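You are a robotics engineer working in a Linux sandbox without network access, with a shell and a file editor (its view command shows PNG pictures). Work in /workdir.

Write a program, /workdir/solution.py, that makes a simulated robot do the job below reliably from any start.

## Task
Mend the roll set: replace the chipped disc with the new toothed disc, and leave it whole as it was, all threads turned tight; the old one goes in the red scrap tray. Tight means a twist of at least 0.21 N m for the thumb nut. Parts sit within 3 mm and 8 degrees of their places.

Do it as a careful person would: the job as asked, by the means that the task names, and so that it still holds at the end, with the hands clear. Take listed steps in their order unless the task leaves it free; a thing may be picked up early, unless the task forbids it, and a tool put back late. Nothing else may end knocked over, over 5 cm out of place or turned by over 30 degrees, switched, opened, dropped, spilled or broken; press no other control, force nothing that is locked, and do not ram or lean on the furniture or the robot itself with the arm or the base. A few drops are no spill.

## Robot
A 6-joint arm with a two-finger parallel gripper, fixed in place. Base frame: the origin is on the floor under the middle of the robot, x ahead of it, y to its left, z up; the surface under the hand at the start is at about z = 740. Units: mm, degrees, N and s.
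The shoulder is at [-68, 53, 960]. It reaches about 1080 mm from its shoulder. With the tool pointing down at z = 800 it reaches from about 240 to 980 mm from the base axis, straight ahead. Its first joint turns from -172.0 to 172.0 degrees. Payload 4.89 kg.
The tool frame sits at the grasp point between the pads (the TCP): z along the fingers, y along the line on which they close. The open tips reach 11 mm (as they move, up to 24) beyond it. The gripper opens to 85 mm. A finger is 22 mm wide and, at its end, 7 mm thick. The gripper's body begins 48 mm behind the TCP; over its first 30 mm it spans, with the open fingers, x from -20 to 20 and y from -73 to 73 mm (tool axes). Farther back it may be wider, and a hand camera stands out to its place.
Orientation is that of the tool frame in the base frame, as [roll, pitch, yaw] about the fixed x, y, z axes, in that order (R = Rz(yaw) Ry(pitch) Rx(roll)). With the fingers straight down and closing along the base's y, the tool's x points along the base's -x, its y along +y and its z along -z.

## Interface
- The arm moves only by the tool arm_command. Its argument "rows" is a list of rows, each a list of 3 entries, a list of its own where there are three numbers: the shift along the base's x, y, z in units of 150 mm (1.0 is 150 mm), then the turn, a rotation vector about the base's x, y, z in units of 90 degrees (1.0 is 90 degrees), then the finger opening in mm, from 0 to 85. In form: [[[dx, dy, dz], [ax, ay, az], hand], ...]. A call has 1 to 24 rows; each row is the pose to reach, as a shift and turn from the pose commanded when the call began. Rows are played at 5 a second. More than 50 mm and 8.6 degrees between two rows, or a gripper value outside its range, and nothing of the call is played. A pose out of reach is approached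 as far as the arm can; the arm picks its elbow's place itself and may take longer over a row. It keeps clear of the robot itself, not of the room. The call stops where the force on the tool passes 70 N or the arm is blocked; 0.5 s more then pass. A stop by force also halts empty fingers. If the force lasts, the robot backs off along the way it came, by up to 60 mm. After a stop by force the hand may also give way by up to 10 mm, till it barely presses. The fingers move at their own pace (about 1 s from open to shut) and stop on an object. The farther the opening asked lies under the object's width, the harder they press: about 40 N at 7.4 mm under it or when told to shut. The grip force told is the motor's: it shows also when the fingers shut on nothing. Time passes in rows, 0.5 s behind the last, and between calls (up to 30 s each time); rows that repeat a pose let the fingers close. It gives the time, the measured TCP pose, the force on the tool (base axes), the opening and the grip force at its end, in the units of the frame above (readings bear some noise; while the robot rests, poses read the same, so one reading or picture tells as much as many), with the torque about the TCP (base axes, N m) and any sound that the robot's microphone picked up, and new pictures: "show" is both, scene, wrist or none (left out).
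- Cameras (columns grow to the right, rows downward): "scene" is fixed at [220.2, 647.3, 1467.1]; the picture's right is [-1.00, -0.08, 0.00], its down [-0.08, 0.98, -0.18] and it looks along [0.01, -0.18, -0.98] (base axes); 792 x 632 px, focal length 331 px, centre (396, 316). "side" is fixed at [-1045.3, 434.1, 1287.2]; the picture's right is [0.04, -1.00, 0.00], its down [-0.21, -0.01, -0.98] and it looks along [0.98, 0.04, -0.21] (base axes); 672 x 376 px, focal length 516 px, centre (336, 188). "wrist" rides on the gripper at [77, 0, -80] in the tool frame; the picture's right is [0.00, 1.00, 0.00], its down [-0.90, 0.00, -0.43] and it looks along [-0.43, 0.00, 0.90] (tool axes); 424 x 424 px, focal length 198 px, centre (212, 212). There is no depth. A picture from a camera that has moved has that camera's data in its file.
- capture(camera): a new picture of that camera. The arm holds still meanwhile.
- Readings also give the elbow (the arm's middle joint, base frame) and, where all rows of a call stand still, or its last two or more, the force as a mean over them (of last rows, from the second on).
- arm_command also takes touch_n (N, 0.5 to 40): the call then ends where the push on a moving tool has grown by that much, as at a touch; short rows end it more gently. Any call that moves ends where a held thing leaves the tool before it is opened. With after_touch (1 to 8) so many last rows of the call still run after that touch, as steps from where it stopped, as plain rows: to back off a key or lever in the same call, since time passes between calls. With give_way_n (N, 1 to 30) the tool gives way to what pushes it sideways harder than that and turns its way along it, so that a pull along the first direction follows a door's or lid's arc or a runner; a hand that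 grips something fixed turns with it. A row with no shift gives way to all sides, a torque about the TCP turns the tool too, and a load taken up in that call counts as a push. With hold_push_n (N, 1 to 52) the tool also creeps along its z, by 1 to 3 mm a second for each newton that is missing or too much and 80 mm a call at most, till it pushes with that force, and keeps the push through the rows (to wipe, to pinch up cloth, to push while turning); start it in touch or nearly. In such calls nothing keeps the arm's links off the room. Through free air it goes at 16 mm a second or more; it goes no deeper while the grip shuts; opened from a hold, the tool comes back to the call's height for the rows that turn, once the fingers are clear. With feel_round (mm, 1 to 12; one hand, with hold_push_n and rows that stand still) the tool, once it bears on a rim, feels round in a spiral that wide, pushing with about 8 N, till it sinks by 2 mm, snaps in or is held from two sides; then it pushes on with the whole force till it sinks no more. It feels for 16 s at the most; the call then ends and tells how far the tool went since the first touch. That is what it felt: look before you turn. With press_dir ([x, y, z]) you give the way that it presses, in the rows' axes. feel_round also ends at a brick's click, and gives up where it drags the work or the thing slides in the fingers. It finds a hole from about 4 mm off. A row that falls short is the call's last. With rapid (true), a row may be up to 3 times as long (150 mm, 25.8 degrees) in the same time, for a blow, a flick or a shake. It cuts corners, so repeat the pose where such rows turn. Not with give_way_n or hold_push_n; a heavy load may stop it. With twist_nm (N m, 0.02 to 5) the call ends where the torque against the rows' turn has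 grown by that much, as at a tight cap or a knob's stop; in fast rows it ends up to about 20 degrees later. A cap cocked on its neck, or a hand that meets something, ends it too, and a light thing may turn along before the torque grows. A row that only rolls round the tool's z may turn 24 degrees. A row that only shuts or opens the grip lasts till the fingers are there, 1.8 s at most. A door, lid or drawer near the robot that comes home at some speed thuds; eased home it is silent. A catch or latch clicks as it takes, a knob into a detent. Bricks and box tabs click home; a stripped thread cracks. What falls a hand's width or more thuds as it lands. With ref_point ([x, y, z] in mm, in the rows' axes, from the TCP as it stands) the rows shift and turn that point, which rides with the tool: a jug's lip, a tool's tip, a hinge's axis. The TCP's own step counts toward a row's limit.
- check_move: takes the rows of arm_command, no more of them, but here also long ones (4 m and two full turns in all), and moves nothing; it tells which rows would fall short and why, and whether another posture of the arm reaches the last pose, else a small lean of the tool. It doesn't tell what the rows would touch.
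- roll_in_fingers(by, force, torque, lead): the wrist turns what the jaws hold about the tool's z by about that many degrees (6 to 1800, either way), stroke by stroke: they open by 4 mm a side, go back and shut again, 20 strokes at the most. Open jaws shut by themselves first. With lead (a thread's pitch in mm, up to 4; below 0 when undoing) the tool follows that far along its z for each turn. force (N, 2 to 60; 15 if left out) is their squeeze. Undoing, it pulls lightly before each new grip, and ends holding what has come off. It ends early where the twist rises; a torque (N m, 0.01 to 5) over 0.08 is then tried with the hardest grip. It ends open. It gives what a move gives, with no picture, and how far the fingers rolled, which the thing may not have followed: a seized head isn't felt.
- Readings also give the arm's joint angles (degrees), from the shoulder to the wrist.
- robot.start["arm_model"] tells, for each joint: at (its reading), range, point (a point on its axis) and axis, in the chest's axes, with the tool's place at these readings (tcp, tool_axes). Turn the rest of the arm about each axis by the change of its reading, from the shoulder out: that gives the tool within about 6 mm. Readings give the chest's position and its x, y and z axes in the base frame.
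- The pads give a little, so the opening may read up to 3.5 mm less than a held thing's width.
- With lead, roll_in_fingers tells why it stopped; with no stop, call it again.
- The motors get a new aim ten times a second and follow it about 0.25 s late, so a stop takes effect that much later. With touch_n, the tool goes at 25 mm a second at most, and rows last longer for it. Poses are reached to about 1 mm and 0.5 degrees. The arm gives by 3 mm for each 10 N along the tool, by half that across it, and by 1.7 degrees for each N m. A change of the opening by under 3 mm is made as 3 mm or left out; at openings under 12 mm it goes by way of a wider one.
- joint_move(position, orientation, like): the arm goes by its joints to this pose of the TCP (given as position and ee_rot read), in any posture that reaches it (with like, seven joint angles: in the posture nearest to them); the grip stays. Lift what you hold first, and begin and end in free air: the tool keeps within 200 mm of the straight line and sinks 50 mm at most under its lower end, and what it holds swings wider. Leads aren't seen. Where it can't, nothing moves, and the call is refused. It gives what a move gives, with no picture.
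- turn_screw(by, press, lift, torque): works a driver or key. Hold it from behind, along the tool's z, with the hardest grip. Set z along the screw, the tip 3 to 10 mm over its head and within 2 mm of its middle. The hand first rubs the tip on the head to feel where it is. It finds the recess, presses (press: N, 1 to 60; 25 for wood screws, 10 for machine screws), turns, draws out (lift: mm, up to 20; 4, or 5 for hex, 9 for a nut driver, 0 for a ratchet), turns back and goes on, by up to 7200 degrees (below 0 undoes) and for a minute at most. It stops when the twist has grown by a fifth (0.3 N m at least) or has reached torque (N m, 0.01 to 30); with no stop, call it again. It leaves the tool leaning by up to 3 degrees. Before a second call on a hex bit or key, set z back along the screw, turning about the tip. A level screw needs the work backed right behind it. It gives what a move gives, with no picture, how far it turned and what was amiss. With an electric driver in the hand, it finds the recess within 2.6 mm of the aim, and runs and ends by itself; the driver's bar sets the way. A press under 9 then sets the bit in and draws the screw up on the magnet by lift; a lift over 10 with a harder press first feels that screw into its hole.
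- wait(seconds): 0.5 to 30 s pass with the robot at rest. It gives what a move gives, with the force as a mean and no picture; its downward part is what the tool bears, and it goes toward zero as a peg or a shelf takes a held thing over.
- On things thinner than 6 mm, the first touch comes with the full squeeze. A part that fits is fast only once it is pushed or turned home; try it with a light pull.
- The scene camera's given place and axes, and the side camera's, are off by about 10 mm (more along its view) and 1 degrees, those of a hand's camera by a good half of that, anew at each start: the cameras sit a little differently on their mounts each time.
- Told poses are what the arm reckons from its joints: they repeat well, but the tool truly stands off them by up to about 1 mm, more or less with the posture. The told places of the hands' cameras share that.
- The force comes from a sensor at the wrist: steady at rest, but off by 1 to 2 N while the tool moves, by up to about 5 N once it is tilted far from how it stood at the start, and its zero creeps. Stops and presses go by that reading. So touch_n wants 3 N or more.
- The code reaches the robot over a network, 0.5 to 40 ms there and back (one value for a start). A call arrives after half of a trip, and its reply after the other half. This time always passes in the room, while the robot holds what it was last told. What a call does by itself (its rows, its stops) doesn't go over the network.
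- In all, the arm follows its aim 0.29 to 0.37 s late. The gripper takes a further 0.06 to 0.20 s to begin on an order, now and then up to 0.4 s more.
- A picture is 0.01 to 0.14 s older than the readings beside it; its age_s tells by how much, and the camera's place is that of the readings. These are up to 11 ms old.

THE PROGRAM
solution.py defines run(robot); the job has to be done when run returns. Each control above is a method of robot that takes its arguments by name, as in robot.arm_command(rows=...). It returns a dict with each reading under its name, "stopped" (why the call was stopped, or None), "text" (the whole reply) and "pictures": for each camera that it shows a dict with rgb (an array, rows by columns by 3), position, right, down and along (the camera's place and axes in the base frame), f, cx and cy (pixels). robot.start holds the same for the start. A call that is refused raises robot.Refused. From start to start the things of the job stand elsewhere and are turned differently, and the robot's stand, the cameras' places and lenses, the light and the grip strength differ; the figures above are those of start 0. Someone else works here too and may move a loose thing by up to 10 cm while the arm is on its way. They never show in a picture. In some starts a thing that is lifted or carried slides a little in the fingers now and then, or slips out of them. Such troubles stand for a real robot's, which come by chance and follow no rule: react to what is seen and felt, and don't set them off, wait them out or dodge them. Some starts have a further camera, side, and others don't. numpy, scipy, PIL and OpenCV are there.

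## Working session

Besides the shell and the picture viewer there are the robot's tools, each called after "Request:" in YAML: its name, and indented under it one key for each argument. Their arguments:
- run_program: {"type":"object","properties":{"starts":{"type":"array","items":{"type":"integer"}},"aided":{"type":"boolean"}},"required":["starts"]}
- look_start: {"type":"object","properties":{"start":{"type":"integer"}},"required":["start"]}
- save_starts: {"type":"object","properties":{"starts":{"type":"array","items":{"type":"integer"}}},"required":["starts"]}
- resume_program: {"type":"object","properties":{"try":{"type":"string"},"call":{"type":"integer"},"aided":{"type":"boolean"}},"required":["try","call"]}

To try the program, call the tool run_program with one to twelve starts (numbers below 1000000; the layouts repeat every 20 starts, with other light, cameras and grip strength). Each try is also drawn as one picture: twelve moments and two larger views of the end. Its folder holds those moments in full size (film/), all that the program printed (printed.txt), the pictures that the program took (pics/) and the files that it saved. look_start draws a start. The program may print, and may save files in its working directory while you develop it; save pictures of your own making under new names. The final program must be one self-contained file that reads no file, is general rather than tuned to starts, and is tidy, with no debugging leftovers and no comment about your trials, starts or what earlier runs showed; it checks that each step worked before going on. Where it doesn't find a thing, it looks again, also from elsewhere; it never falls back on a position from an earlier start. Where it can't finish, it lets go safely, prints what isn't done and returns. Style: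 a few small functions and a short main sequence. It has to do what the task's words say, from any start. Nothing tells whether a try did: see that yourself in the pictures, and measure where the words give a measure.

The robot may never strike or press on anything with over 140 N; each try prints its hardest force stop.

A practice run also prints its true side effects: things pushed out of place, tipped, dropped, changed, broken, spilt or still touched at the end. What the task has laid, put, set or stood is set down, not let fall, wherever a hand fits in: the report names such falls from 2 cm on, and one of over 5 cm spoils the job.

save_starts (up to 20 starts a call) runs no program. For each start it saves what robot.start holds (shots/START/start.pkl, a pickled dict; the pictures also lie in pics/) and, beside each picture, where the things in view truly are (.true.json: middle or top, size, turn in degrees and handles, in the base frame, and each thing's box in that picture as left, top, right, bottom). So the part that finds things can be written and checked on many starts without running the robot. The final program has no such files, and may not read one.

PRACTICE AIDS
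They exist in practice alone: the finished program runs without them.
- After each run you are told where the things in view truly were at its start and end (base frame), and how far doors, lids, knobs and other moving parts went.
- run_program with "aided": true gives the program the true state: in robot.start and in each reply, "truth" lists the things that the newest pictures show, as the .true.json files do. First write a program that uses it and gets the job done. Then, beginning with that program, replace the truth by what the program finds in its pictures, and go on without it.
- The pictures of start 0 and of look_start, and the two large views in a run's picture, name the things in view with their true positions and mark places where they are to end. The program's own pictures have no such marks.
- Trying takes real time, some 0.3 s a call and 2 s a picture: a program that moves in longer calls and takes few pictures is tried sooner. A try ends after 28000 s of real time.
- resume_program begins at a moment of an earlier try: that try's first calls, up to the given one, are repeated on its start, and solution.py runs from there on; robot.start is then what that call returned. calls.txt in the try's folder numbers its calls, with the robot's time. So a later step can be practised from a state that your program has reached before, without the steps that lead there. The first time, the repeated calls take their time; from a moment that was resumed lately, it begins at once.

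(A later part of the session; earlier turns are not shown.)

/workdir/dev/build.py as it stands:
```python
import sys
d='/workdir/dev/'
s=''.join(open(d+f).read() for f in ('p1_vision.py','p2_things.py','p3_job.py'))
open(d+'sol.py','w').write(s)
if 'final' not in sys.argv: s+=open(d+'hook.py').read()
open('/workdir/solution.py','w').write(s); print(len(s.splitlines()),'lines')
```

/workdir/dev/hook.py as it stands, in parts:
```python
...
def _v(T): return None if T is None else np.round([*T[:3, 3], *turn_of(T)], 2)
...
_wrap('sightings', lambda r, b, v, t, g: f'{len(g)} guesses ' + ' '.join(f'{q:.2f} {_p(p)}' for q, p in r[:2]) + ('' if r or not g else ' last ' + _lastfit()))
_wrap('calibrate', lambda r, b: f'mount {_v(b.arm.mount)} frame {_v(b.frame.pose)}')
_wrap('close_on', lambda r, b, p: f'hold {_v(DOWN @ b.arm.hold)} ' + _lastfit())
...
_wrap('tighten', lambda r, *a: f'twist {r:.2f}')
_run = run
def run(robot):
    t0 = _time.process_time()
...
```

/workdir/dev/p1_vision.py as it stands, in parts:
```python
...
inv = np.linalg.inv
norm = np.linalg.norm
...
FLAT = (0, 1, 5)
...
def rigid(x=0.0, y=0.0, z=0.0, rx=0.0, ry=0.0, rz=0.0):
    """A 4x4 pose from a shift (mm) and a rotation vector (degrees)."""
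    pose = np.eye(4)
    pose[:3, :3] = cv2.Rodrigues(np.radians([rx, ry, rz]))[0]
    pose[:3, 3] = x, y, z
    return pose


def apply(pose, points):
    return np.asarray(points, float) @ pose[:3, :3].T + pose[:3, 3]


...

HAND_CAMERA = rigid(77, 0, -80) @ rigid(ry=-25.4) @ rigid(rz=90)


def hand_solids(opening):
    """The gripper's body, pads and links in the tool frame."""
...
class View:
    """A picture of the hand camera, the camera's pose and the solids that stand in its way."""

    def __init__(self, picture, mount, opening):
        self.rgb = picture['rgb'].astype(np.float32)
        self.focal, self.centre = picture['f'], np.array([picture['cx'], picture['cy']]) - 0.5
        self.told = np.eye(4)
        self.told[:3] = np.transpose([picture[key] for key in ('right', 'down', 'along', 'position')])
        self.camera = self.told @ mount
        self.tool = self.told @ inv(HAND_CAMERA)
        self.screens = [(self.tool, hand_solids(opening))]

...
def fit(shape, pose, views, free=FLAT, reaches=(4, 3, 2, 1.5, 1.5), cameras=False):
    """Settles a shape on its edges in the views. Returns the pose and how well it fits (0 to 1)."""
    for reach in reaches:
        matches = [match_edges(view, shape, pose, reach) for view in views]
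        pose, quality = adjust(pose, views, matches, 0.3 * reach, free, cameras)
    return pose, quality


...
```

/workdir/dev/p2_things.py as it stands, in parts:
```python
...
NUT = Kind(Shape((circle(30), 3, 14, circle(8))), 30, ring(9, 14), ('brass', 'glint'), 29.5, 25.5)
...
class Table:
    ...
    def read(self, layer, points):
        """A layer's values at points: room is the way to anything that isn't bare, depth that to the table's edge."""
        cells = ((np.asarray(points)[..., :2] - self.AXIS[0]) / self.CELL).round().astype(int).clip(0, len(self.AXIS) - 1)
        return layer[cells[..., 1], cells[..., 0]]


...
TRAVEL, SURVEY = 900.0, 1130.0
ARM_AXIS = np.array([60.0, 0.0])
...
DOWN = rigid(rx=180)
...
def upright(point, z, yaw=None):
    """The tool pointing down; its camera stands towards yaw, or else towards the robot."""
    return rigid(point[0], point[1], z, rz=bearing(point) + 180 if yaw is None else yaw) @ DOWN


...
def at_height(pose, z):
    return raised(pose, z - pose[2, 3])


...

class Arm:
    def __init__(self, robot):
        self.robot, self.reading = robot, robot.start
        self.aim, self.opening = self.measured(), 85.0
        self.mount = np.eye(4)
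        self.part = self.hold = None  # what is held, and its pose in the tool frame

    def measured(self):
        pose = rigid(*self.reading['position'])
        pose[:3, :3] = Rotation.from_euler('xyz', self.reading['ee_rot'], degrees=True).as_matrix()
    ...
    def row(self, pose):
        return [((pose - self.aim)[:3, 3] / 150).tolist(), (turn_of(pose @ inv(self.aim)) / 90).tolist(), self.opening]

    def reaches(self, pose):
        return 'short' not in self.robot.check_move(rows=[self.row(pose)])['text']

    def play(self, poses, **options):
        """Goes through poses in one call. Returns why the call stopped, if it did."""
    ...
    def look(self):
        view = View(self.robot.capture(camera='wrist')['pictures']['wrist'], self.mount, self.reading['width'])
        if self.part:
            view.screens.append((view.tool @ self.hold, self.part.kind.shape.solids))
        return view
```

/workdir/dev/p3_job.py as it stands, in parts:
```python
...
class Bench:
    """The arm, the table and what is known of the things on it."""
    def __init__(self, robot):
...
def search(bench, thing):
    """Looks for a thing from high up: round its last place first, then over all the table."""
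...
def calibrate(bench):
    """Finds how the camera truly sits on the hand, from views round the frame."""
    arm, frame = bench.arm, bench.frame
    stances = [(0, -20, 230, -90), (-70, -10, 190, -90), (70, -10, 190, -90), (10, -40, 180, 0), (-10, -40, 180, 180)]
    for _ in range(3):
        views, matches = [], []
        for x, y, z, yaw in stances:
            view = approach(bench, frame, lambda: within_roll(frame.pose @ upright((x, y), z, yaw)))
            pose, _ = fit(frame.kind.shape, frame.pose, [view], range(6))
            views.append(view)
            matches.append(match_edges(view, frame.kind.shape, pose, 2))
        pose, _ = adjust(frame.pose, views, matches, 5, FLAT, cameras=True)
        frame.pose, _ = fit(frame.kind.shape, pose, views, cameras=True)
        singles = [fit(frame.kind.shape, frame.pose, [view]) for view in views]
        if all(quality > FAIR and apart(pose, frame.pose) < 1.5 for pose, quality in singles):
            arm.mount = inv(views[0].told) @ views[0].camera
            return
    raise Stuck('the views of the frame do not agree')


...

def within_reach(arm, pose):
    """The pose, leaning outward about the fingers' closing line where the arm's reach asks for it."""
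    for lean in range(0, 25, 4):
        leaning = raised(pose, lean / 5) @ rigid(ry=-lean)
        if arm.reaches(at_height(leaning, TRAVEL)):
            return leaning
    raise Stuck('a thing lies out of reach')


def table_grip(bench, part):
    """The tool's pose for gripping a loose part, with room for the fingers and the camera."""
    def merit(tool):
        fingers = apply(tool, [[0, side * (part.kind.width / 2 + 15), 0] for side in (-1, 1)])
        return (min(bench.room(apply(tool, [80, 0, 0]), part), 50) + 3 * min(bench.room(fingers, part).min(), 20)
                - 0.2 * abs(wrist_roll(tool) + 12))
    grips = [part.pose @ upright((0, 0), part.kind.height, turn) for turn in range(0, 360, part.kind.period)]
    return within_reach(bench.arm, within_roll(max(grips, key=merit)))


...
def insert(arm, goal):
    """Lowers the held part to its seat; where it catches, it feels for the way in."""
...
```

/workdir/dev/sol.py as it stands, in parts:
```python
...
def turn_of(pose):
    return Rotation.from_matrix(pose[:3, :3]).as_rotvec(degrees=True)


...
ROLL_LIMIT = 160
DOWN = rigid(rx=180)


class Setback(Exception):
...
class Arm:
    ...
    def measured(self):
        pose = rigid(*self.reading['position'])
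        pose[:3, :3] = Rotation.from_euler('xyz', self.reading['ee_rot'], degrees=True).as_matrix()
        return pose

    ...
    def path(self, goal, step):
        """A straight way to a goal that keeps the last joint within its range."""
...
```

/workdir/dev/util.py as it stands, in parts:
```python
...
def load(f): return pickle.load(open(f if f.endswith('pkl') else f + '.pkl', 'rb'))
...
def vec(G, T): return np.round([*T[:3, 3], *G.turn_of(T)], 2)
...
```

```bash
cd /workdir && cat > dev/lg.py <<'E'
import sys,re
# lg.py run from to [all]
f=f'/workdir/runs/{sys.argv[1]}/log.txt'; a,b=int(sys.argv[2]),int(sys.argv[3]); al='all' in sys.argv
for l in open(f):
    m=re.match(r'\s*([\d.]+) #(\d+)\s+(.*)',l)
    if not m or not a<=int(m[2])<=b: continue
    t=m[3]
    if t.startswith('PIC') and not al or ' 0 guesses' in t: continue
    if t.startswith('.') and not al and re.search(r'j7 -?[\d.]+ ?$',t): continue
    print(m[1].split('.')[0],'#'+m[2],re.sub(r'\s+',' ',t.replace(', ',' '))[:int(sys.argv[-1]) if sys.argv[-1].isdigit() and len(sys.argv)>4 else 220])
E
python3 dev/lg.py 011_start2 18 400 330
```

```text
47 #18 = sightings roll frame 1 guesses last moved [0.83 2.09 0. 0. 0. 0.11] q 0.14
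47 #18 = sightings roll frame 1 guesses 0.77 [360.83 514.42 740. 13.92]
47 #18 = calibrate mount [ 6.05 -1.28 -1.28 0.14 -0.21 0.59] frame [357.77 519.21 740. 0. 0. 13.48]
47 #18 > transfer hand crank
47 #18 > pick_seated hand crank
60 #20 = sightings roll frame 1 guesses 0.67 [357.65 519.15 740. 13.48]
66 #25 = close_on hand crank hold [ -0.47 0.1 -28.78 -0.02 -0.2 0.84] moved [-0.21 -0.34 0. 0. 0. 0.59] q 0.55
68 #26 > park hand crank
75 #30 . 11 {'touch_n': 4} [429.9 349.5 767.9] [-180.0 0.3 -137.2] F [-0.4 -0.2 0.8] T -0.01 w 26.5 33.9 j7 -14.7 stopped in row 11: the force on the tool changed by as much as was asked; the commanded po
79 #34 = sightings hand crank 1 guesses 0.67 [ 430.02 349.1 740. -137.35]
79 #34 > transfer left thumb nut
79 #34 > pick_seated left thumb nut
84 #36 = sightings roll frame 1 guesses 0.71 [357.68 519.19 740. 13.5 ]
96 #40 > unscrew left thumb nut
161 #71 = close_on left thumb nut hold [ 0.18 -0.01 -25.41 0.03 -0.11 -2.42] moved [-0.55 -0.46 0. 0. 0. -2.43] q 0.73
162 #72 > park left thumb nut
172 #76 . 11 {'touch_n': 4} [190.0 430.0 765.4] [179.9 -0.1 -104.4] F [-0.2 0.2 0.7] T 0.03 w 29.9 39.9 j7 -19.8 stopped in row 10: the force on the tool changed by as much as was asked; the commanded po
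175 #80 = sightings left thumb nut 1 guesses 0.88 [ 189.55 428.11 740. -106.86]
175 #80 > transfer right thumb nut
175 #80 > pick_seated right thumb nut
179 #82 = sightings roll frame 1 guesses 0.80 [357.99 519.31 740. 13.38]
192 #86 > unscrew right thumb nut
258 #117 = close_on right thumb nut hold [ 0.34 0.07 -25.31 0.01 -0.03 -2.21] moved [-0.26 -0.51 0. -0. 0. -2.24] q 0.70
259 #118 > park right thumb nut
268 #122 . 10 {'touch_n': 4} [500.1 419.9 765.1] [-179.9 0.0 -134.2] F [0.3 0.1 -0.3] T 0.02 w 29.1 36.1 j7 -14.8 stopped in row 9: the force on the tool changed by as much as was asked; the commanded pos
273 #126 = sightings right thumb nut 1 guesses 0.83 [ 499.39 418.56 740. -135.77]
273 #126 > transfer bearing plate
273 #126 > pick_seated bearing plate
277 #128 = sightings roll frame 1 guesses 0.71 [357.7 519.2 740. 13.53]
283 #133 = close_on bearing plate hold [ -0.1 0.01 -23.59 0.15 -0.21 -0.17] moved [-0.51 -0.47 0. 0. 0. 0.05] q 0.67
287 #134 > park bearing plate
295 #138 . 10 {'touch_n': 4} [100.0 589.1 763.8] [179.6 0.2 -93.5] F [0.6 -0.2 -2.7] T 0.02 w 40.0 39.3 j7 -13.7 stopped in row 10: the force on the tool changed by as much as was asked; the commanded po
299 #142 = sightings bearing plate 1 guesses 0.83 [100.06 588.32 740. -93.78]
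299 #142 > transfer upper disc
299 #142 > pick_seated upper disc
302 #144 = sightings roll frame 1 guesses 0.72 [357.9 519.35 740. 13.49]
308 #149 = close_on upper disc hold [ 0.43 -0.17 -23. 0.01 0.07 0.29] moved [-0.26 -0.8 0. 0. 0. 0.16] q 0.45
312 #150 > park upper disc
321 #154 . 10 {'touch_n': 4} [560.9 510.4 763.1] [-179.9 0.0 -134.5] F [0.5 -0.1 0.1] T -0.01 w 48.1 36.2 j7 -10.7 stopped in row 10: the force on the tool changed by as much as was asked; the commanded po
325 #158 = sightings upper disc 1 guesses 0.89 [ 560.51 509.33 740. -134.4 ]
325 #158 > transfer spacing collar
325 #158 > pick_seated spacing collar
330 #160 = sightings roll frame 1 guesses 0.69 [357.5 519.11 740. 13.4 ]
335 #165 = close_on spacing collar hold [ 1.19 -0.02 -25.35 -0.17 -0.19 -6.55] moved [ 0.01 -0.36 0. 0. 0. -6.7 ] q 0.50
338 #166 > park spacing collar
347 #170 . 11 {'touch_n': 4} [320.3 381.2 765.6] [-179.8 0.2 -117.7] F [0.1 0.1 0.4] T 0.01 w 28.3 37.8 j7 -23.4 stopped in row 10: the force on the tool changed by as much as was asked; the commanded po
351 #174 = sightings spacing collar 1 guesses 0.90 [ 320.17 379.29 740. -117.06]
351 #174 > transfer chipped disc
351 #174 > pick_seated chipped disc
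356 #176 = sightings roll frame 1 guesses 0.70 [357.56 519.21 740. 13.33]
361 #181 = close_on chipped disc hold [ 0.93 -0.11 -23.02 -0.32 0.06 -0.25] moved [ 0.42 -0.38 0. 0. 0. -0.06] q 0.48
364 #182 > scrap chipped disc
371 #186 = sightings scrap tray 1 guesses last moved [ 1.46 3.16 0. 0. 0. -0.24] q 0.38
371 #186 = sightings scrap tray 1 guesses 0.58 [618.66 261.57 740. 169.86]
377 #189 . 10 {'touch_n': 4} [619.7 262.3 767.5] [-179.6 0.0 -154.8] F [0.2 -0.3 0.4] T 0.01 w 48.1 37.7 j7 -12.5 stopped in row 10: the force on the tool changed by as much as was asked; the commanded po
381 #193 > transfer new disc
381 #193 > pick_loose new disc
381 #194 check {'stopped': None 'text': 'every row is in reach' 'every row is in reach': '' 'pictures': {}}
384 #196 = sightings new disc 1 guesses 0.85 [322.22 714.79 740. 43.03]
386 #202 = sightings new disc 1 guesses last moved [-0.88 -1.33 0. 0. 0. -3.38] q 0.12
386 #202 = sightings new disc 1 guesses 0.84 [327.13 711.84 740. 43.15]
397 #210 !! SETBACK close_on the fingers did not close on it
397 #210 !! SETBACK pick_loose the fingers did not close on it
397 #210 > pick_loose new disc
400 #214 = sightings new disc 1 guesses last moved [-1.17 -0.54 0. 0. 0. 2.94] q 0.03
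400 #214 = sightings new disc 1 guesses 0.90 [402.24 667.84 740. 43.06]
402 #218 = sightings new disc 1 guesses 0.87 [401.94 667.8 740. 43.14]
404 #224 = sightings new disc 1 guesses 0.84 [402.07 668.05 740. 43.14]
409 #229 = close_on new disc hold [ -1.06 0.05 -23.23 0.03 -0.03 -179.97] moved [ 0.33 -0.29 0. 0. 0. -0.03] q 0.72
409 #229 > install new disc
417 #233 = sightings roll frame 1 guesses 0.77 [357.26 518.9 740. 13.35]
417 #233 = hold moved [-0.16 0.22 -0. -0. -0. 0.06] q 0.64
425 #237 . 3 {'touch_n': 6} [378.1 524.6 799.1] [179.8 -0.1 23.6] F [0.7 1.1 0.0] T 0.0 w 48.1 37.7 j7 -157.3 stopped in row 3: the force on the tool changed by as much as was asked; the commanded pos
425 #237 = insert off [ 0.62 -0.51 0.13 -0.22 0.12 -0.29]
429 #240 > transfer spacing collar
429 #240 > pick_loose spacing collar
429 #241 check {'stopped': None 'text': 'would fall short: row 1 (row 1: joint 6 at its end (1 is at the shoulder); short by 138.0 mm and 141.0 degrees; another posture of the arm reaches the last pose)' 'would fall short': 'row 1 (row 1: joint 6 at its end (1 is at the shoulder); short by 138.0 mm and 141.0 degrees; another posture of t
429 #242 check {'stopped': None 'text': 'would fall short: row 1 (row 1: joint 6 at its end (1 is at the shoulder); short by 138.0 mm and 141.0 degrees; another posture of the arm reaches the last pose)' 'would fall short': 'row 1 (row 1: joint 6 at its end (1 is at the shoulder); short by 138.0 mm and 141.0 degrees; another posture of t
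429 #243 check {'stopped': None 'text': 'would fall short: row 1 (row 1: joint 6 at its end (1 is at the shoulder); short by 138.0 mm and 142.0 degrees; another posture of the arm reaches the last pose)' 'would fall short': 'row 1 (row 1: joint 6 at its end (1 is at the shoulder); short by 138.0 mm and 142.0 degrees; another posture of t
429 #244 check {'stopped': None 'text': 'would fall short: row 1 (row 1: joint 6 at its end (1 is at the shoulder); short by 137.0 mm and 141.0 degrees; another posture of the arm reaches the last pose)' 'would fall short': 'row 1 (row 1: joint 6 at its end (1 is at the shoulder); short by 137.0 mm and 141.0 degrees; another posture of t
429 #245 check {'stopped': None 'text': 'would fall short: row 1 (row 1: joint 6 at its end (1 is at the shoulder); short by 137.0 mm and 141.0 degrees; another posture of the arm reaches the last pose)' 'would fall short': 'row 1 (row 1: joint 6 at its end (1 is at the shoulder); short by 137.0 mm and 141.0 degrees; another posture of t
429 #246 check {'stopped': None 'text': 'would fall short: row 1 (row 1: joint 6 at its end (1 is at the shoulder); short by 137.0 mm and 141.0 degrees; another posture of the arm reaches the last pose)' 'would fall short': 'row 1 (row 1: joint 6 at its end (1 is at the shoulder); short by 137.0 mm and 141.0 degrees; another posture of t
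429 #247 check {'stopped': None 'text': 'would fall short: row 1 (row 1: joint 6 at its end (1 is at the shoulder); short by 136.0 mm and 140.0 degrees; another posture of the arm reaches the last pose)' 'would fall short': 'row 1 (row 1: joint 6 at its end (1 is at the shoulder); short by 136.0 mm and 140.0 degrees; another posture of t
```

```bash
cd /workdir && python3 dev/lg.py 011_start2 36 72 all 150 | grep -v PIC;  python3 dev/lg.py 011_start2 229 240 all 170; python3 - <<'E'
import sys; sys.path.insert(0,'dev')
from util import *
print([ (tuple(load(f'shots/{s}/start')['chest position']), load(f'shots/{s}/start')['arm_model']['point'][0][0]) for s in range(0,20,3)])
E
```

```text
84 #36 = sightings roll frame 1 guesses 0.71 [357.68 519.19 740. 13.5 ]
89 #37 . 20 [283.9 501.6 900.0] [179.9 0.0 -145.5] F [-0.3 0.2 -0.4] T 0.0 w 41.6 0.1 j7 17.3 
94 #38 . 18 [284.0 501.7 900.3] [180.0 0.0 71.7] F [0.1 0.2 -0.1] T 0.01 w 41.6 0.1 j7 160.2 
95 #39 . 2 [283.9 501.3 854.2] [180.0 0.1 71.8] F [0.3 -0.1 0.3] T 0.0 w 41.6 0.0 j7 160.0 
96 #40 . 6 {'touch_n': 5} [283.9 501.3 832.2] [180.0 0.0 71.8] F [0.0 0.1 0.1] T -0.01 w 41.6 0.1 j7 160.0 
96 #40 > unscrew left thumb nut
98 #41 . 1 [283.6 501.5 832.3] [180.0 0.0 71.8] F [-1.7 0.7 0.7] T -0.01 w 29.9 38.1 j7 160.0 
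101 #42 . 14 [283.5 501.8 833.3] [180.0 0.2 32.1] F [-1.9 2.8 0.0] T -0.03 w 29.9 38.8 j7 -160.2 
102 #43 . 1 [283.9 501.7 832.9] [180.0 0.2 32.1] F [-0.1 -0.1 -0.5] T -0.01 w 40.8 0.1 j7 -160.3 
106 #44 . 14 [284.0 501.8 833.1] [179.8 0.2 72.0] F [-0.3 0.3 -0.7] T -0.01 w 40.8 0.2 j7 159.9 
107 #45 . 1 [283.6 501.9 833.1] [179.9 0.1 72.0] F [-1.7 0.8 -0.5] T -0.01 w 29.6 36.5 j7 159.9 
110 #46 . 14 [283.4 502.2 834.3] [-179.9 -0.1 32.1] F [0.2 3.4 -0.3] T -0.02 w 29.6 36.2 j7 -160.2 
112 #47 . 1 [283.4 501.1 834.6] [-179.9 -0.1 31.9] F [0.4 0.0 -0.6] T 0.0 w 40.3 0.1 j7 -160.0 
115 #48 . 14 [283.8 501.0 834.5] [180.0 -0.1 71.8] F [-0.1 -0.1 -0.6] T -0.01 w 40.3 0.0 j7 160.0 
117 #49 . 1 [283.6 501.1 834.6] [180.0 -0.1 71.8] F [-1.1 0.7 -0.4] T -0.04 w 29.1 37.8 j7 160.0 
120 #50 . 14 [283.2 501.8 835.7] [-179.9 0.1 32.2] F [-1.9 3.4 0.1] T -0.04 w 29.1 37.3 j7 -160.4 
121 #51 . 1 [284.2 501.8 835.7] [-179.9 0.1 31.8] F [0.1 0.2 -0.4] T -0.01 w 40.3 0.2 j7 -160.0 
125 #52 . 14 [284.2 501.7 835.4] [179.9 0.1 72.0] F [0.3 0.4 -0.1] T 0.01 w 40.3 0.1 j7 159.9 
126 #53 . 1 [283.8 501.9 835.5] [180.0 0.1 72.0] F [-1.6 1.0 0.1] T 0.0 w 29.9 39.5 j7 159.9 
130 #54 . 14 [283.5 501.9 836.6] [-180.0 -0.1 32.3] F [0.2 3.0 -0.2] T -0.03 w 29.9 40.0 j7 -160.4 
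131 #55 . 1 [283.3 501.2 836.7] [-180.0 -0.1 31.9] F [-0.1 0.2 -0.1] T 0.0 w 40.8 0.1 j7 -160.0 
134 #56 . 14 [283.8 501.6 836.7] [180.0 0.1 71.8] F [0.0 0.0 -0.1] T 0.0 w 40.8 0.1 j7 160.1 
135 #57 . 1 [283.5 501.7 836.8] [-179.9 0.1 71.8] F [-1.3 0.7 0.2] T -0.01 w 29.6 37.1 j7 160.0 
139 #58 . 14 [283.2 502.1 837.8] [-179.9 -0.1 32.1] F [-1.8 2.7 0.2] T -0.03 w 29.6 36.3 j7 -160.2 
140 #59 . 1 [283.8 501.5 837.6] [-179.9 -0.1 32.1] F [-0.2 0.0 -0.3] T -0.02 w 40.3 0.1 j7 -160.3 
143 #60 . 14 [283.8 501.4 837.5] [179.9 -0.1 71.8] F [-0.1 0.1 -0.1] T 0.0 w 40.3 0.0 j7 160.0 
145 #61 . 1 [283.6 501.5 837.6] [179.9 -0.1 71.8] F [-1.0 0.6 -0.1] T -0.04 w 29.1 35.8 j7 160.0 
148 #62 . 14 [283.3 501.9 838.6] [180.0 0.1 32.2] F [-1.8 3.2 0.0] T -0.04 w 29.1 35.9 j7 -160.3 
149 #63 . 2 [283.3 501.9 838.6] [180.0 0.2 32.2] F [-2.1 1.4 -4.9] T 0.02 w 29.1 35.9 j7 -160.3 
150 #64 . 1 [283.3 501.9 838.6] [180.0 0.2 32.2] F [-2.6 0.6 -0.1] T 0.01 w 29.1 35.4 j7 -160.3 
151 #65 . 1 [284.1 501.9 838.6] [180.0 0.2 31.7] F [0.3 0.2 -0.5] T 0.01 w 40.0 0.1 j7 -159.9 
154 #66 . 14 [283.8 501.6 838.8] [-179.9 0.1 71.8] F [0.7 0.0 -0.5] T -0.01 w 40.0 0.1 j7 160.0 
156 #67 . 1 [283.6 501.7 838.9] [-179.8 0.1 71.7] F [-1.0 0.4 0.0] T -0.03 w 29.9 39.6 j7 160.1 
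159 #68 . 14 [283.7 501.6 839.9] [-180.0 0.1 32.1] F [-1.5 0.8 -0.2] T 0.0 w 29.9 39.6 j7 -160.2 
160 #69 . 2 [283.6 501.7 841.6] [180.0 -0.1 32.1] F [-0.3 0.7 -1.0] T 0.0 w 29.9 39.8 j7 -160.2 
161 #70 . 1 [283.6 501.7 841.6] [180.0 0.0 32.1] F [0.1 0.6 -1.2] T 0.0 w 29.9 39.8 j7 -160.2 
161 #71 = close_on left thumb nut hold [ 0.18 -0.01 -25.41 0.03 -0.11 -2.42] moved [-0.55 -0.46 0. 0. 0. -2.43] q 0.73
162 #72 . 3 {'touch_n': 25} [283.5 501.5 850.3] [180.0 0.0 32.1] F [0.3 0.3 -1.5] T 0.0 w 29.9 40.1 j7 -160.2 
162 #72 > park left thumb nut
409 #229 PIC 228
409 #229 = close_on new disc hold [ -1.06 0.05 -23.23 0.03 -0.03 -179.97] moved [ 0.33 -0.29 0. 0. 0. -0.03] q 0.72
409 #229 > install new disc
411 #230 . 7 [402.0 668.2 900.6] [180.0 -0.1 -136.9] F [0.1 0.0 -2.0] T 0.0 w 48.1 38.0 j7 9.5 
416 #231 . 20 [379.1 531.0 899.9] [180.0 0.3 15.6] F [0.5 0.5 -1.8] T 0.01 w 48.1 37.7 j7 -149.1 
417 #232 . 1 [378.8 523.8 900.3] [180.0 0.4 23.1] F [0.5 0.5 -2.3] T 0.0 w 48.1 37.3 j7 -157.1 
417 #233 PIC 232
417 #233 = sightings roll frame 1 guesses 0.77 [357.26 518.9 740. 13.35]
417 #233 = hold moved [-0.16 0.22 -0. -0. -0. 0.06] q 0.64
418 #234 . 1 [377.5 523.9 900.0] [180.0 0.4 23.1] F [0.4 0.5 -2.3] T 0.0 w 48.1 38.1 j7 -157.0 
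419 #235 . 2 [377.6 523.9 851.0] [179.8 -0.1 23.6] F [0.0 0.0 -1.6] T 0.01 w 48.1 37.4 j7 -157.3 
423 #236 . 20 {'touch_n': 6} [377.9 524.8 803.3] [179.9 -0.1 23.5] F [0.5 4.1 -0.2] T 0.0 w 48.1 37.7 j7 -157.3 
425 #237 . 3 {'touch_n': 6} [378.1 524.6 799.1] [179.8 -0.1 23.6] F [0.7 1.1 0.0] T 0.0 w 48.1 37.7 j7 -157.3 stopped in row 3: the force on the tool changed by as much as was ask
425 #237 = insert off [ 0.62 -0.51 0.13 -0.22 0.12 -0.29]
426 #238 . 1 [378.0 523.7 799.0] [179.8 -0.1 23.6] F [0.4 0.6 -0.6] T 0.01 w 59.3 0.0 j7 -157.4 
428 #239 . 6 [377.8 524.0 900.0] [179.8 -0.1 23.6] F [0.1 0.2 -1.5] T 0.01 w 59.3 0.2 j7 -157.3 
429 #240 . 1 [378.0 524.0 900.3] [179.8 -0.1 23.0] F [0.6 0.0 -1.4] T 0.0 w 59.3 0.0 j7 -156.8 
429 #240 > transfer spacing collar
429 #240 > pick_loose spacing collar
[((-0.1, -0.2, 960.0), 60.0), ((0.1, -0.1, 960.0), 60.0), ((0.1, 0.2, 960.1), 60.0), ((-0.0, -0.1, 960.1), 60.0), ((-0.1, 0.2, 960.1), 60.0), ((0.0, 0.1, 960.0), 60.0), ((0.1, -0.1, 960.1), 60.0)]
```

```bash
cd /workdir && python3 - <<'E'
def sub(f,*pairs):
    s=open(f).read()
    for a,b in zip(pairs[::2],pairs[1::2]):
        assert s.count(a)==1,(f,a,s.count(a)); s=s.replace(a,b)
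    open(f,'w').write(s)
open('dev/ed.py','w').write('''def sub(f,*pairs):
    f='/workdir/dev/'+{1:'p1_vision.py',2:'p2_things.py',3:'p3_job.py',4:'hook.py'}.get(f,f); s=open(f).read()
    for a,b in zip(pairs[::2],pairs[1::2]):
        assert s.count(a)==1,(f,a,s.count(a)); s=s.replace(a,b)
    open(f,'w').write(s)
''')
sub('dev/p1_vision.py','''HAND_CAMERA = rigid(77, 0, -80) @ rigid(ry=-25.4) @ rigid(rz=90)


''','''def told_pose(picture):
    return np.vstack([np.transpose([picture[key] for key in ('right', 'down', 'along', 'position')]), [0, 0, 0, 1]])


''','''    def __init__(self, picture, mount, opening):''','''    def __init__(self, picture, tool, mount, opening):''',
'''        self.told = np.eye(4)
        self.told[:3] = np.transpose([picture[key] for key in ('right', 'down', 'along', 'position')])
        self.camera = self.told @ mount
        self.tool = self.told @ inv(HAND_CAMERA)
''','''        self.tool, self.camera = tool, tool @ mount
''')
sub('dev/p2_things.py','''        self.mount = np.eye(4)
''','''        self.mount = self.told_mount = inv(self.aim) @ told_pose(robot.start['pictures']['wrist'])
''','''        view = View(self.robot.capture(camera='wrist')['pictures']['wrist'], self.mount, self.reading['width'])
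''','''        picture = self.robot.capture(camera='wrist')['pictures']['wrist']
        view = View(picture, told_pose(picture) @ inv(self.told_mount), self.mount, self.reading['width'])
''','''    def reaches(self, pose):
        return 'short' not in self.robot.check_move(rows=[self.row(pose)])['text']

''','','''class Arm:
''','''def in_reach(pose):
    """Whether upper arm and forearm span the way from the shoulder to the wrist."""
    wrist = apply(pose, [0, 0, -242])
    return np.hypot((norm(wrist[:2] - ARM_AXIS) ** 2 - 133 ** 2) ** 0.5 - 100, wrist[2] - 960) < 803


class Arm:
''')
sub('dev/p3_job.py',"arm.mount = inv(views[0].told) @ views[0].camera","arm.mount = inv(views[0].tool) @ views[0].camera",
"def within_reach(arm, pose):","def within_reach(pose):","if arm.reaches(at_height(leaning, TRAVEL)):","if in_reach(at_height(leaning, TRAVEL)):","within_reach(bench.arm, within_roll","within_reach(within_roll")
sub('dev/hook.py',"{_v(b.arm.mount)}","{_v(inv(b.arm.told_mount) @ b.arm.mount)}")
E
python3 dev/build.py; cd dev; cat >> util.py <<'E'
def rec(run):
    d=load(f'/workdir/runs/{run}/rec')
    for n,k,r in d['calls']:
        for p in r['pictures'].values(): p['rgb']=cv2.imdecode(p['rgb'],1)
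    return d
def viewat(G,d,i,mount=None):
    class R: start=d['start']
    a=G.Arm(R); w=[r['width'] for n,k,r in d['calls'][:i] if 'width' in r]; p=d['calls'][i][2]['pictures']['wrist']
    return G.View(p,G.told_pose(p)@G.inv(a.told_mount),a.told_mount if mount is None else mount,w[-1] if w else 85)
E
cat > t7.py <<'E'
from util import *; import sol as G; from sol import *
d=rec('011_start2')
class R: start=d['start']
b=Bench(R); print(vec(G,b.arm.told_mount))
for s in range(0,20,4):
    R.start=load(f'/workdir/shots/{s}/start'); print(vec(G,Arm(R).told_mount))
pics=[i for i,c in enumerate(d['calls']) if c[0]=='capture']; print(pics)
for free in (FLAT,(0,1,3,4,5)):
    vs=[viewat(G,d,i) for i in pics[4:9]]; T=rigid(357.5,519.5,740,rz=13.5); sh=b.frame.kind.shape
    T,q=fit(sh,T,vs,free,(10,8,6,4,3,2,1.5,1.5),True); M=inv(vs[0].tool)@vs[0].camera
    print(vec(G,T),q,vec(G,inv(b.arm.told_mount)@M), apply(T,[-76,0,74]))
    for v in vs: print('   ',vec(G,inv(T)@fit(sh,T,[v],(0,1,2,5))[0]))
    v=viewat(G,d,70,M); H=upright((0,0),25.5,0); P,q=fit(NUT.shape,v.tool@inv(H),[v]); print('nut',vec(G,DOWN@inv(v.tool)@P),P[:3,3])
E
python3 t7.py
```

```text
989 lines
[ 77.    -0.4  -79.4  -19.98 -20.05  88.4 ]
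[ 76.9    0.6  -80.   -19.89 -19.96  88.38]
[ 77.84   0.7  -79.86 -19.96 -20.11  88.23]
[ 76.5    0.3  -79.9  -20.08 -20.02  88.55]
[ 76.6   -1.1  -79.8  -19.99 -20.02  88.34]
[ 76.6   -0.63 -79.8  -20.08 -19.87  88.42]
[0, 2, 4, 6, 8, 10, 12, 14, 17, 19, 24, 33, 35, 70, 79, 81, 116, 125, 127, 132, 141, 143, 148, 157, 159, 164, 173, 175, 180, 185, 192, 195, 201, 208, 213, 217, 223, 228, 232]
[357.77 519.21 740.     0.     0.    13.48] 0.7571802139282227 [ 6.06 -1.29 -1.28  0.14 -0.21  0.6 ] [283.86699099 501.49758424 814.        ]
    [ 0.02 -0.35  0.66  0.    0.    0.03]
    [-0.22 -0.15  0.52  0.    0.   -0.09]
    [-0.04 -0.02  0.03  0.    0.    0.11]
    [ 0.01 -0.04  0.    0.    0.    0.18]
    [ 0.14  0.03 -0.31  0.    0.   -0.17]
nut [  0.23   0.5  -25.5   -0.     0.    -0.43] [283.65743032 501.17630111 816.44171014]
[357.9  519.11 740.    -0.12  -0.09  13.44] 0.7566536664962769 [ 6.21 -1.16 -1.29  0.17 -0.25  0.6 ] [283.84831024 501.57931452 813.89396616]
    [ 0.04 -0.32  0.53  0.   -0.    0.01]
    [-0.2  -0.13  0.47  0.   -0.   -0.08]
    [-0.06 -0.04  0.04  0.   -0.    0.1 ]
    [-0.04  0.01 -0.11  0.   -0.    0.17]
    [ 0.17  0.04 -0.33 -0.   -0.   -0.16]
nut [  0.12   0.45 -25.5    0.     0.    -0.8 ] [283.59771098 501.07779548 816.44156514]
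```

```bash
cd /workdir/dev; cat > t8.py <<'E'
from util import *; import sol as G; from sol import *
d=rec('011_start2')
class R: start=d['start']
a=Arm(R); out=[]
for n,k,r in d['calls']:
    if 'position' in r: a.reading=r
    if n=='capture':
        M=inv(a.measured())@told_pose(r['pictures']['wrist']); out.append([*M[:3,3],*turn_of(inv(rigid(ry=-25.4)@rigid(rz=90))@M),*a.reading['position'],a.reading['ee_rot'][2],*(a.measured()[:3,:3]@(M[:3,3]-[77,0,-80]))])
np.set_printoptions(precision=2); print(np.array(out)[:22])
E
python3 t8.py
```

```text
[[  77.     -0.4   -79.4    -0.12   -0.05    0.    208.7   535.2  1053.7   180.     -0.     -0.4    -0.6 ]
 [  77.75    0.11  -79.74   -0.07   -0.06   -0.05  257.8   608.9  1130.2  -108.1    -0.33   -0.68   -0.27]
 [  77.79    0.14  -79.9    -0.07   -0.06   -0.01  454.5   504.5  1130.   -127.8    -0.6    -0.54   -0.1 ]
 [  77.48   -0.6   -79.77   -0.06    0.     -0.07  602.6   339.3  1130.   -148.2    -0.09   -0.76   -0.23]
 [  77.43    0.27  -79.77   -0.13   -0.      0.03  369.3   500.8   969.6   -75.7    -0.15   -0.49   -0.23]
 [  77.72    0.48  -79.67   -0.11   -0.04   -0.02  297.    496.4   930.5   -75.8    -0.28   -0.82   -0.33]
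 [  77.51    0.36  -80.     -0.03   -0.08   -0.04  433.1   530.7   930.2   -75.8    -0.22   -0.59    0.  ]
 [  76.61    0.4   -79.57   -0.08    0.06   -0.02  382.3   485.2   920.5    14.4    -0.28   -0.48   -0.43]
 [  77.38   -0.77  -79.57   -0.08   -0.01    0.08  353.8   482.4   919.8  -165.9    -0.18   -0.84   -0.43]
 [  77.7     0.52  -79.59   -0.11    0.01    0.    338.6   514.1   899.5   -76.6    -0.35   -0.8    -0.4 ]
 [  77.8     0.65  -79.84   -0.1    -0.04    0.05  338.2   514.8   851.8   -76.7    -0.45   -0.93   -0.17]
 [  77.75   -0.52  -79.67   -0.14   -0.05   -0.01  429.1   349.7   900.5  -137.2    -0.2    -0.89   -0.33]
 [  76.63    0.95  -79.8    -0.05   -0.02   -0.01  283.3   501.2   899.9    13.4    -0.14   -1.01   -0.2 ]
 [  76.34    0.43  -79.9    -0.01    0.02    0.03  283.6   501.7   841.6    32.1    -0.33   -0.72   -0.1 ]
 [  77.89   -0.11  -80.04   -0.06    0.02   -0.01  190.    430.1   899.6  -104.4    -0.12   -0.88    0.03]
 [  76.79    0.39  -79.81   -0.05    0.05   -0.04  432.1   536.6   899.6    13.6    -0.11   -0.43   -0.2 ]
 [  76.45    0.58  -79.77   -0.03    0.      0.03  431.4   537.2   841.3    23.9    -0.27   -0.75   -0.23]
 [  77.65   -0.47  -79.7    -0.15    0.01    0.04  499.8   420.1   900.3  -134.2    -0.12   -0.8    -0.3 ]
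 [  76.8     0.68  -79.8    -0.07   -0.03    0.01  358.1   519.6   900.     13.5    -0.04   -0.7    -0.2 ]
 [  76.55    0.51  -79.63   -0.11    0.07   -0.03  357.9   519.5   820.8    13.7    -0.31   -0.61   -0.37]
 [  77.84    0.21  -79.57   -0.13   -0.03   -0.02  100.1   589.8   900.    -94.     -0.27   -0.82   -0.43]
 [  76.62    0.47  -79.93   -0.04   -0.     -0.03  338.9   514.    899.6    13.4    -0.26   -0.54   -0.07]]
```

```bash
cd /workdir/dev; python3 - <<'E'
from ed import sub
sub(2,"""        self.mount = self.told_mount = inv(self.aim) @ told_pose(robot.start['pictures']['wrist'])
""","""        self.mount, self.camera_offsets = HAND_CAMERA, []
""","""        picture = self.robot.capture(camera='wrist')['pictures']['wrist']
        view = View(picture, told_pose(picture) @ inv(self.told_mount), self.mount, self.reading['width'])
""","""        picture = self.robot.capture(camera='wrist')['pictures']['wrist']
        tool = told_pose(picture) @ inv(HAND_CAMERA)
        self.camera_offsets.append(tool[:3, 3] - self.reading['position'])
        tool[:3, 3] -= np.median(self.camera_offsets[-12:], 0)
        view = View(picture, tool, self.mount, self.reading['width'])
""","DOWN = rigid(rx=180)\n","DOWN = rigid(rx=180)\nHAND_CAMERA = rigid(77, 0, -80) @ rigid(ry=-25.48) @ rigid(rz=90)\n")
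sub(4,"inv(b.arm.told_mount)","inv(HAND_CAMERA)",
"_run = run\n","""_look = Arm.look
def _lk(self):
    v = _look(self); _REC[-1][2]['mine'] = dict(tool=v.tool, mount=self.mount, width=self.reading['width'], part=self.part and self.part.name, hold=self.hold); return v
Arm.look = _lk
_run = run
""")
s=open('util.py').read(); s=s[:s.index('def viewat')]+'''def viewat(G,d,i,mount=None):
    r=d['calls'][i][2]; m=r['mine']
    return G.View(r['pictures']['wrist'],m['tool'],m['mount'] if mount is None else mount,m['width'])
'''; open('util.py','w').write(s)
from util import *; import sol as G
d=rec('011_start2'); p=d['start']['pictures']['wrist']; print(p['along'],p['down'],np.degrees(np.arctan2(p['along'][0],-p['along'][2])))
E
python3 build.py
```

```text
[ 0.4309 -0.0009 -0.9024] [ 0.9024 -0.0002  0.4309] 25.524682171378686
997 lines
```

Request:
run_program:
  starts: [2,26,33]
  aided: true

```text
start 2: the program ran to its end; ended at 736 s after 415 calls; force stops 0; side effects: none; picture: runs/012_start2/film.png
truly, at the start (base frame, mm): roll frame middle [357.0, 520.0, 792.0], turned 14.0 degrees; drive gear middle [338.0, 516.0, 761.0], turned 14.0 degrees; drive gear middle [377.0, 525.0, 761.0], turned 24.0 degrees; toothed disc middle [338.0, 516.0, 771.0], turned 14.0 degrees; spacing collar middle [338.0, 516.0, 781.0], turned 14.0 degrees; toothed disc middle [322.0, 716.0, 745.0], turned 43.0 degrees; toothed disc middle [338.0, 516.0, 791.0], turned 14.0 degrees; bearing plate middle [357.0, 520.0, 810.0], turned 14.0 degrees; hand crank middle [344.0, 489.0, 842.0], turned 14.0 degrees; thumb nut middle [284.0, 502.0, 814.0], turned 14.0 degrees; thumb nut middle [431.0, 538.0, 814.0], turned 14.0 degrees; chipped disc middle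 [377.0, 525.0, 781.0], turned 24.0 degrees; red scrap tray top [617.0, 263.0, 744.0], turned -10.0 degrees
truly, at the end (base frame, mm): roll frame middle [358.0, 520.0, 792.0], turned 14.0 degrees; drive gear middle [338.0, 515.0, 761.0], turned 14.0 degrees; drive gear middle [377.0, 525.0, 761.0], turned 24.0 degrees; toothed disc middle [338.0, 515.0, 771.0], turned 14.0 degrees; spacing collar middle [338.0, 515.0, 781.0], turned 14.0 degrees; toothed disc middle [377.0, 525.0, 781.0], turned -156.0 degrees; toothed disc middle [338.0, 515.0, 791.0], turned -46.0 degrees; bearing plate middle [358.0, 520.0, 810.0], turned 14.0 degrees; hand crank middle [344.0, 489.0, 842.0], turned 14.0 degrees; thumb nut middle [284.0, 502.0, 814.0], turned 79.0 degrees; thumb nut middle [431.0, 538.0, 814.0], turned 19.0 degrees; chipped disc middle [616.0, 264.0, 749.0], turned -154.0 degrees; leaflet middle [533.0, 829.0, 873.0], turned -48.0 degrees; scrap tray middle [617.0, 263.0, 752.0], turned -10.0 degrees
end t 736.2 cpu 47

start 26: the program ran to its end; ended at 177 s after 49 calls; force stops 0; side effects: none; picture: runs/012_start26/film.png
truly, at the start (base frame, mm): roll frame middle [384.0, 387.0, 792.0], turned -25.0 degrees; drive gear middle [366.0, 395.0, 761.0], turned -25.0 degrees; drive gear middle [402.0, 378.0, 761.0], turned -15.0 degrees; toothed disc middle [366.0, 395.0, 771.0], turned -25.0 degrees; toothed disc middle [275.0, 656.0, 745.0], turned 87.0 degrees; toothed disc middle [366.0, 395.0, 791.0], turned -25.0 degrees; bearing plate middle [384.0, 387.0, 810.0], turned -25.0 degrees; hand crank middle [354.0, 370.0, 842.0], turned -25.0 degrees; thumb nut middle [315.0, 419.0, 814.0], turned -25.0 degrees; thumb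 nut middle [453.0, 355.0, 814.0], turned -25.0 degrees; chipped disc middle [402.0, 378.0, 781.0], turned -15.0 degrees; red scrap tray top [728.0, 518.0, 744.0], turned -48.0 degrees
truly, at the end (base frame, mm): roll frame middle [384.0, 387.0, 792.0], turned -25.0 degrees; drive gear middle [366.0, 395.0, 761.0], turned -25.0 degrees; drive gear middle [402.0, 378.0, 761.0], turned -15.0 degrees; toothed disc middle [366.0, 395.0, 771.0], turned -25.0 degrees; toothed disc middle [275.0, 656.0, 745.0], turned 87.0 degrees; toothed disc middle [366.0, 395.0, 791.0], turned -25.0 degrees; bearing plate middle [384.0, 387.0, 810.0], turned -25.0 degrees; hand crank middle [354.0, 370.0, 842.0], turned -25.0 degrees; thumb nut middle [315.0, 419.0, 814.0], turned -25.0 degrees; thumb nut middle [453.0, 355.0, 814.0], turned -25.0 degrees; chipped disc middle [402.0, 378.0, 781.0], turned -15.0 degrees; red scrap tray top [728.0, 518.0, 744.0], turned -48.0 degrees
ack (most recent call last):
  File "solution.py", line 994, in run
    try: _run(_Robot(robot))
         ~~~~^^^^^^^^^^^^^^^
  File "solution.py", line 929, in run
    calibrate(bench)
    ~~~~~~~~~^^^^^^^
  File "solution.py", line 967, in g
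    try: r = f(*a, **k)
             ~^^^^^^^^^
  File "solution.py", line 662, in calibrate
    view = approach(bench, frame, lambda: within_roll(frame.pose @ upright((x, y), z, yaw)))
  File "solution.py", line 643, in approach
    raise Setback(f'the {thing.name} is not seen from close by')
<run_path>.Setback: the roll frame is not seen from close by

end t 177.5 cpu 145

start 33: the program ran to its end; ended at 803 s after 452 calls; force stops 0; side effects: none; picture: runs/012_start33/film.png
truly, at the start (base frame, mm): roll frame middle [507.0, 477.0, 792.0], turned -53.0 degrees; drive gear middle [495.0, 493.0, 761.0], turned -53.0 degrees; drive gear middle [519.0, 461.0, 761.0], turned -43.0 degrees; toothed disc middle [495.0, 493.0, 771.0], turned -53.0 degrees; toothed disc middle [433.0, 859.0, 745.0], turned 89.0 degrees; toothed disc middle [495.0, 493.0, 791.0], turned -53.0 degrees; bearing plate middle [507.0, 477.0, 810.0], turned -53.0 degrees; hand crank middle [473.0, 476.0, 842.0], turned -53.0 degrees; thumb nut middle [461.0, 537.0, 814.0], turned -53.0 degrees; thumb nut middle [553.0, 416.0, 814.0], turned -53.0 degrees; chipped disc middle [519.0, 461.0, 781.0], turned -43.0 degrees; red scrap tray top [713.0, 325.0, 744.0], turned -31.0 degrees
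truly, at the end (base frame, mm): roll frame middle [507.0, 477.0, 792.0], turned -53.0 degrees; drive gear middle [495.0, 493.0, 761.0], turned -53.0 degrees; drive gear middle [519.0, 461.0, 761.0], turned -43.0 degrees; toothed disc middle [495.0, 493.0, 771.0], turned -53.0 degrees; toothed disc middle [519.0, 461.0, 781.0], turned 17.0 degrees; toothed disc middle [495.0, 492.0, 791.0], turned -52.0 degrees; bearing plate middle [507.0, 476.0, 810.0], turned -52.0 degrees; hand crank middle [473.0, 476.0, 842.0], turned -53.0 degrees; thumb nut middle [461.0, 537.0, 814.0], turned -63.0 degrees; thumb nut middle [553.0, 416.0, 814.0], turned -116.0 degrees; chipped disc middle [711.0, 322.0, 749.0], turned -154.0 degrees; red scrap tray top [713.0, 325.0, 744.0], turned -31.0 degrees; scrap tray middle [713.0, 325.0, 752.0], turned -31.0 degrees; leaflet middle [807.0, 714.0, 873.0], turned -53.0 degrees
chipped disc: the fingers did not close on it; trying again
new disc: it has slid in the fingers; trying again
end t 803.5 cpu 48
```

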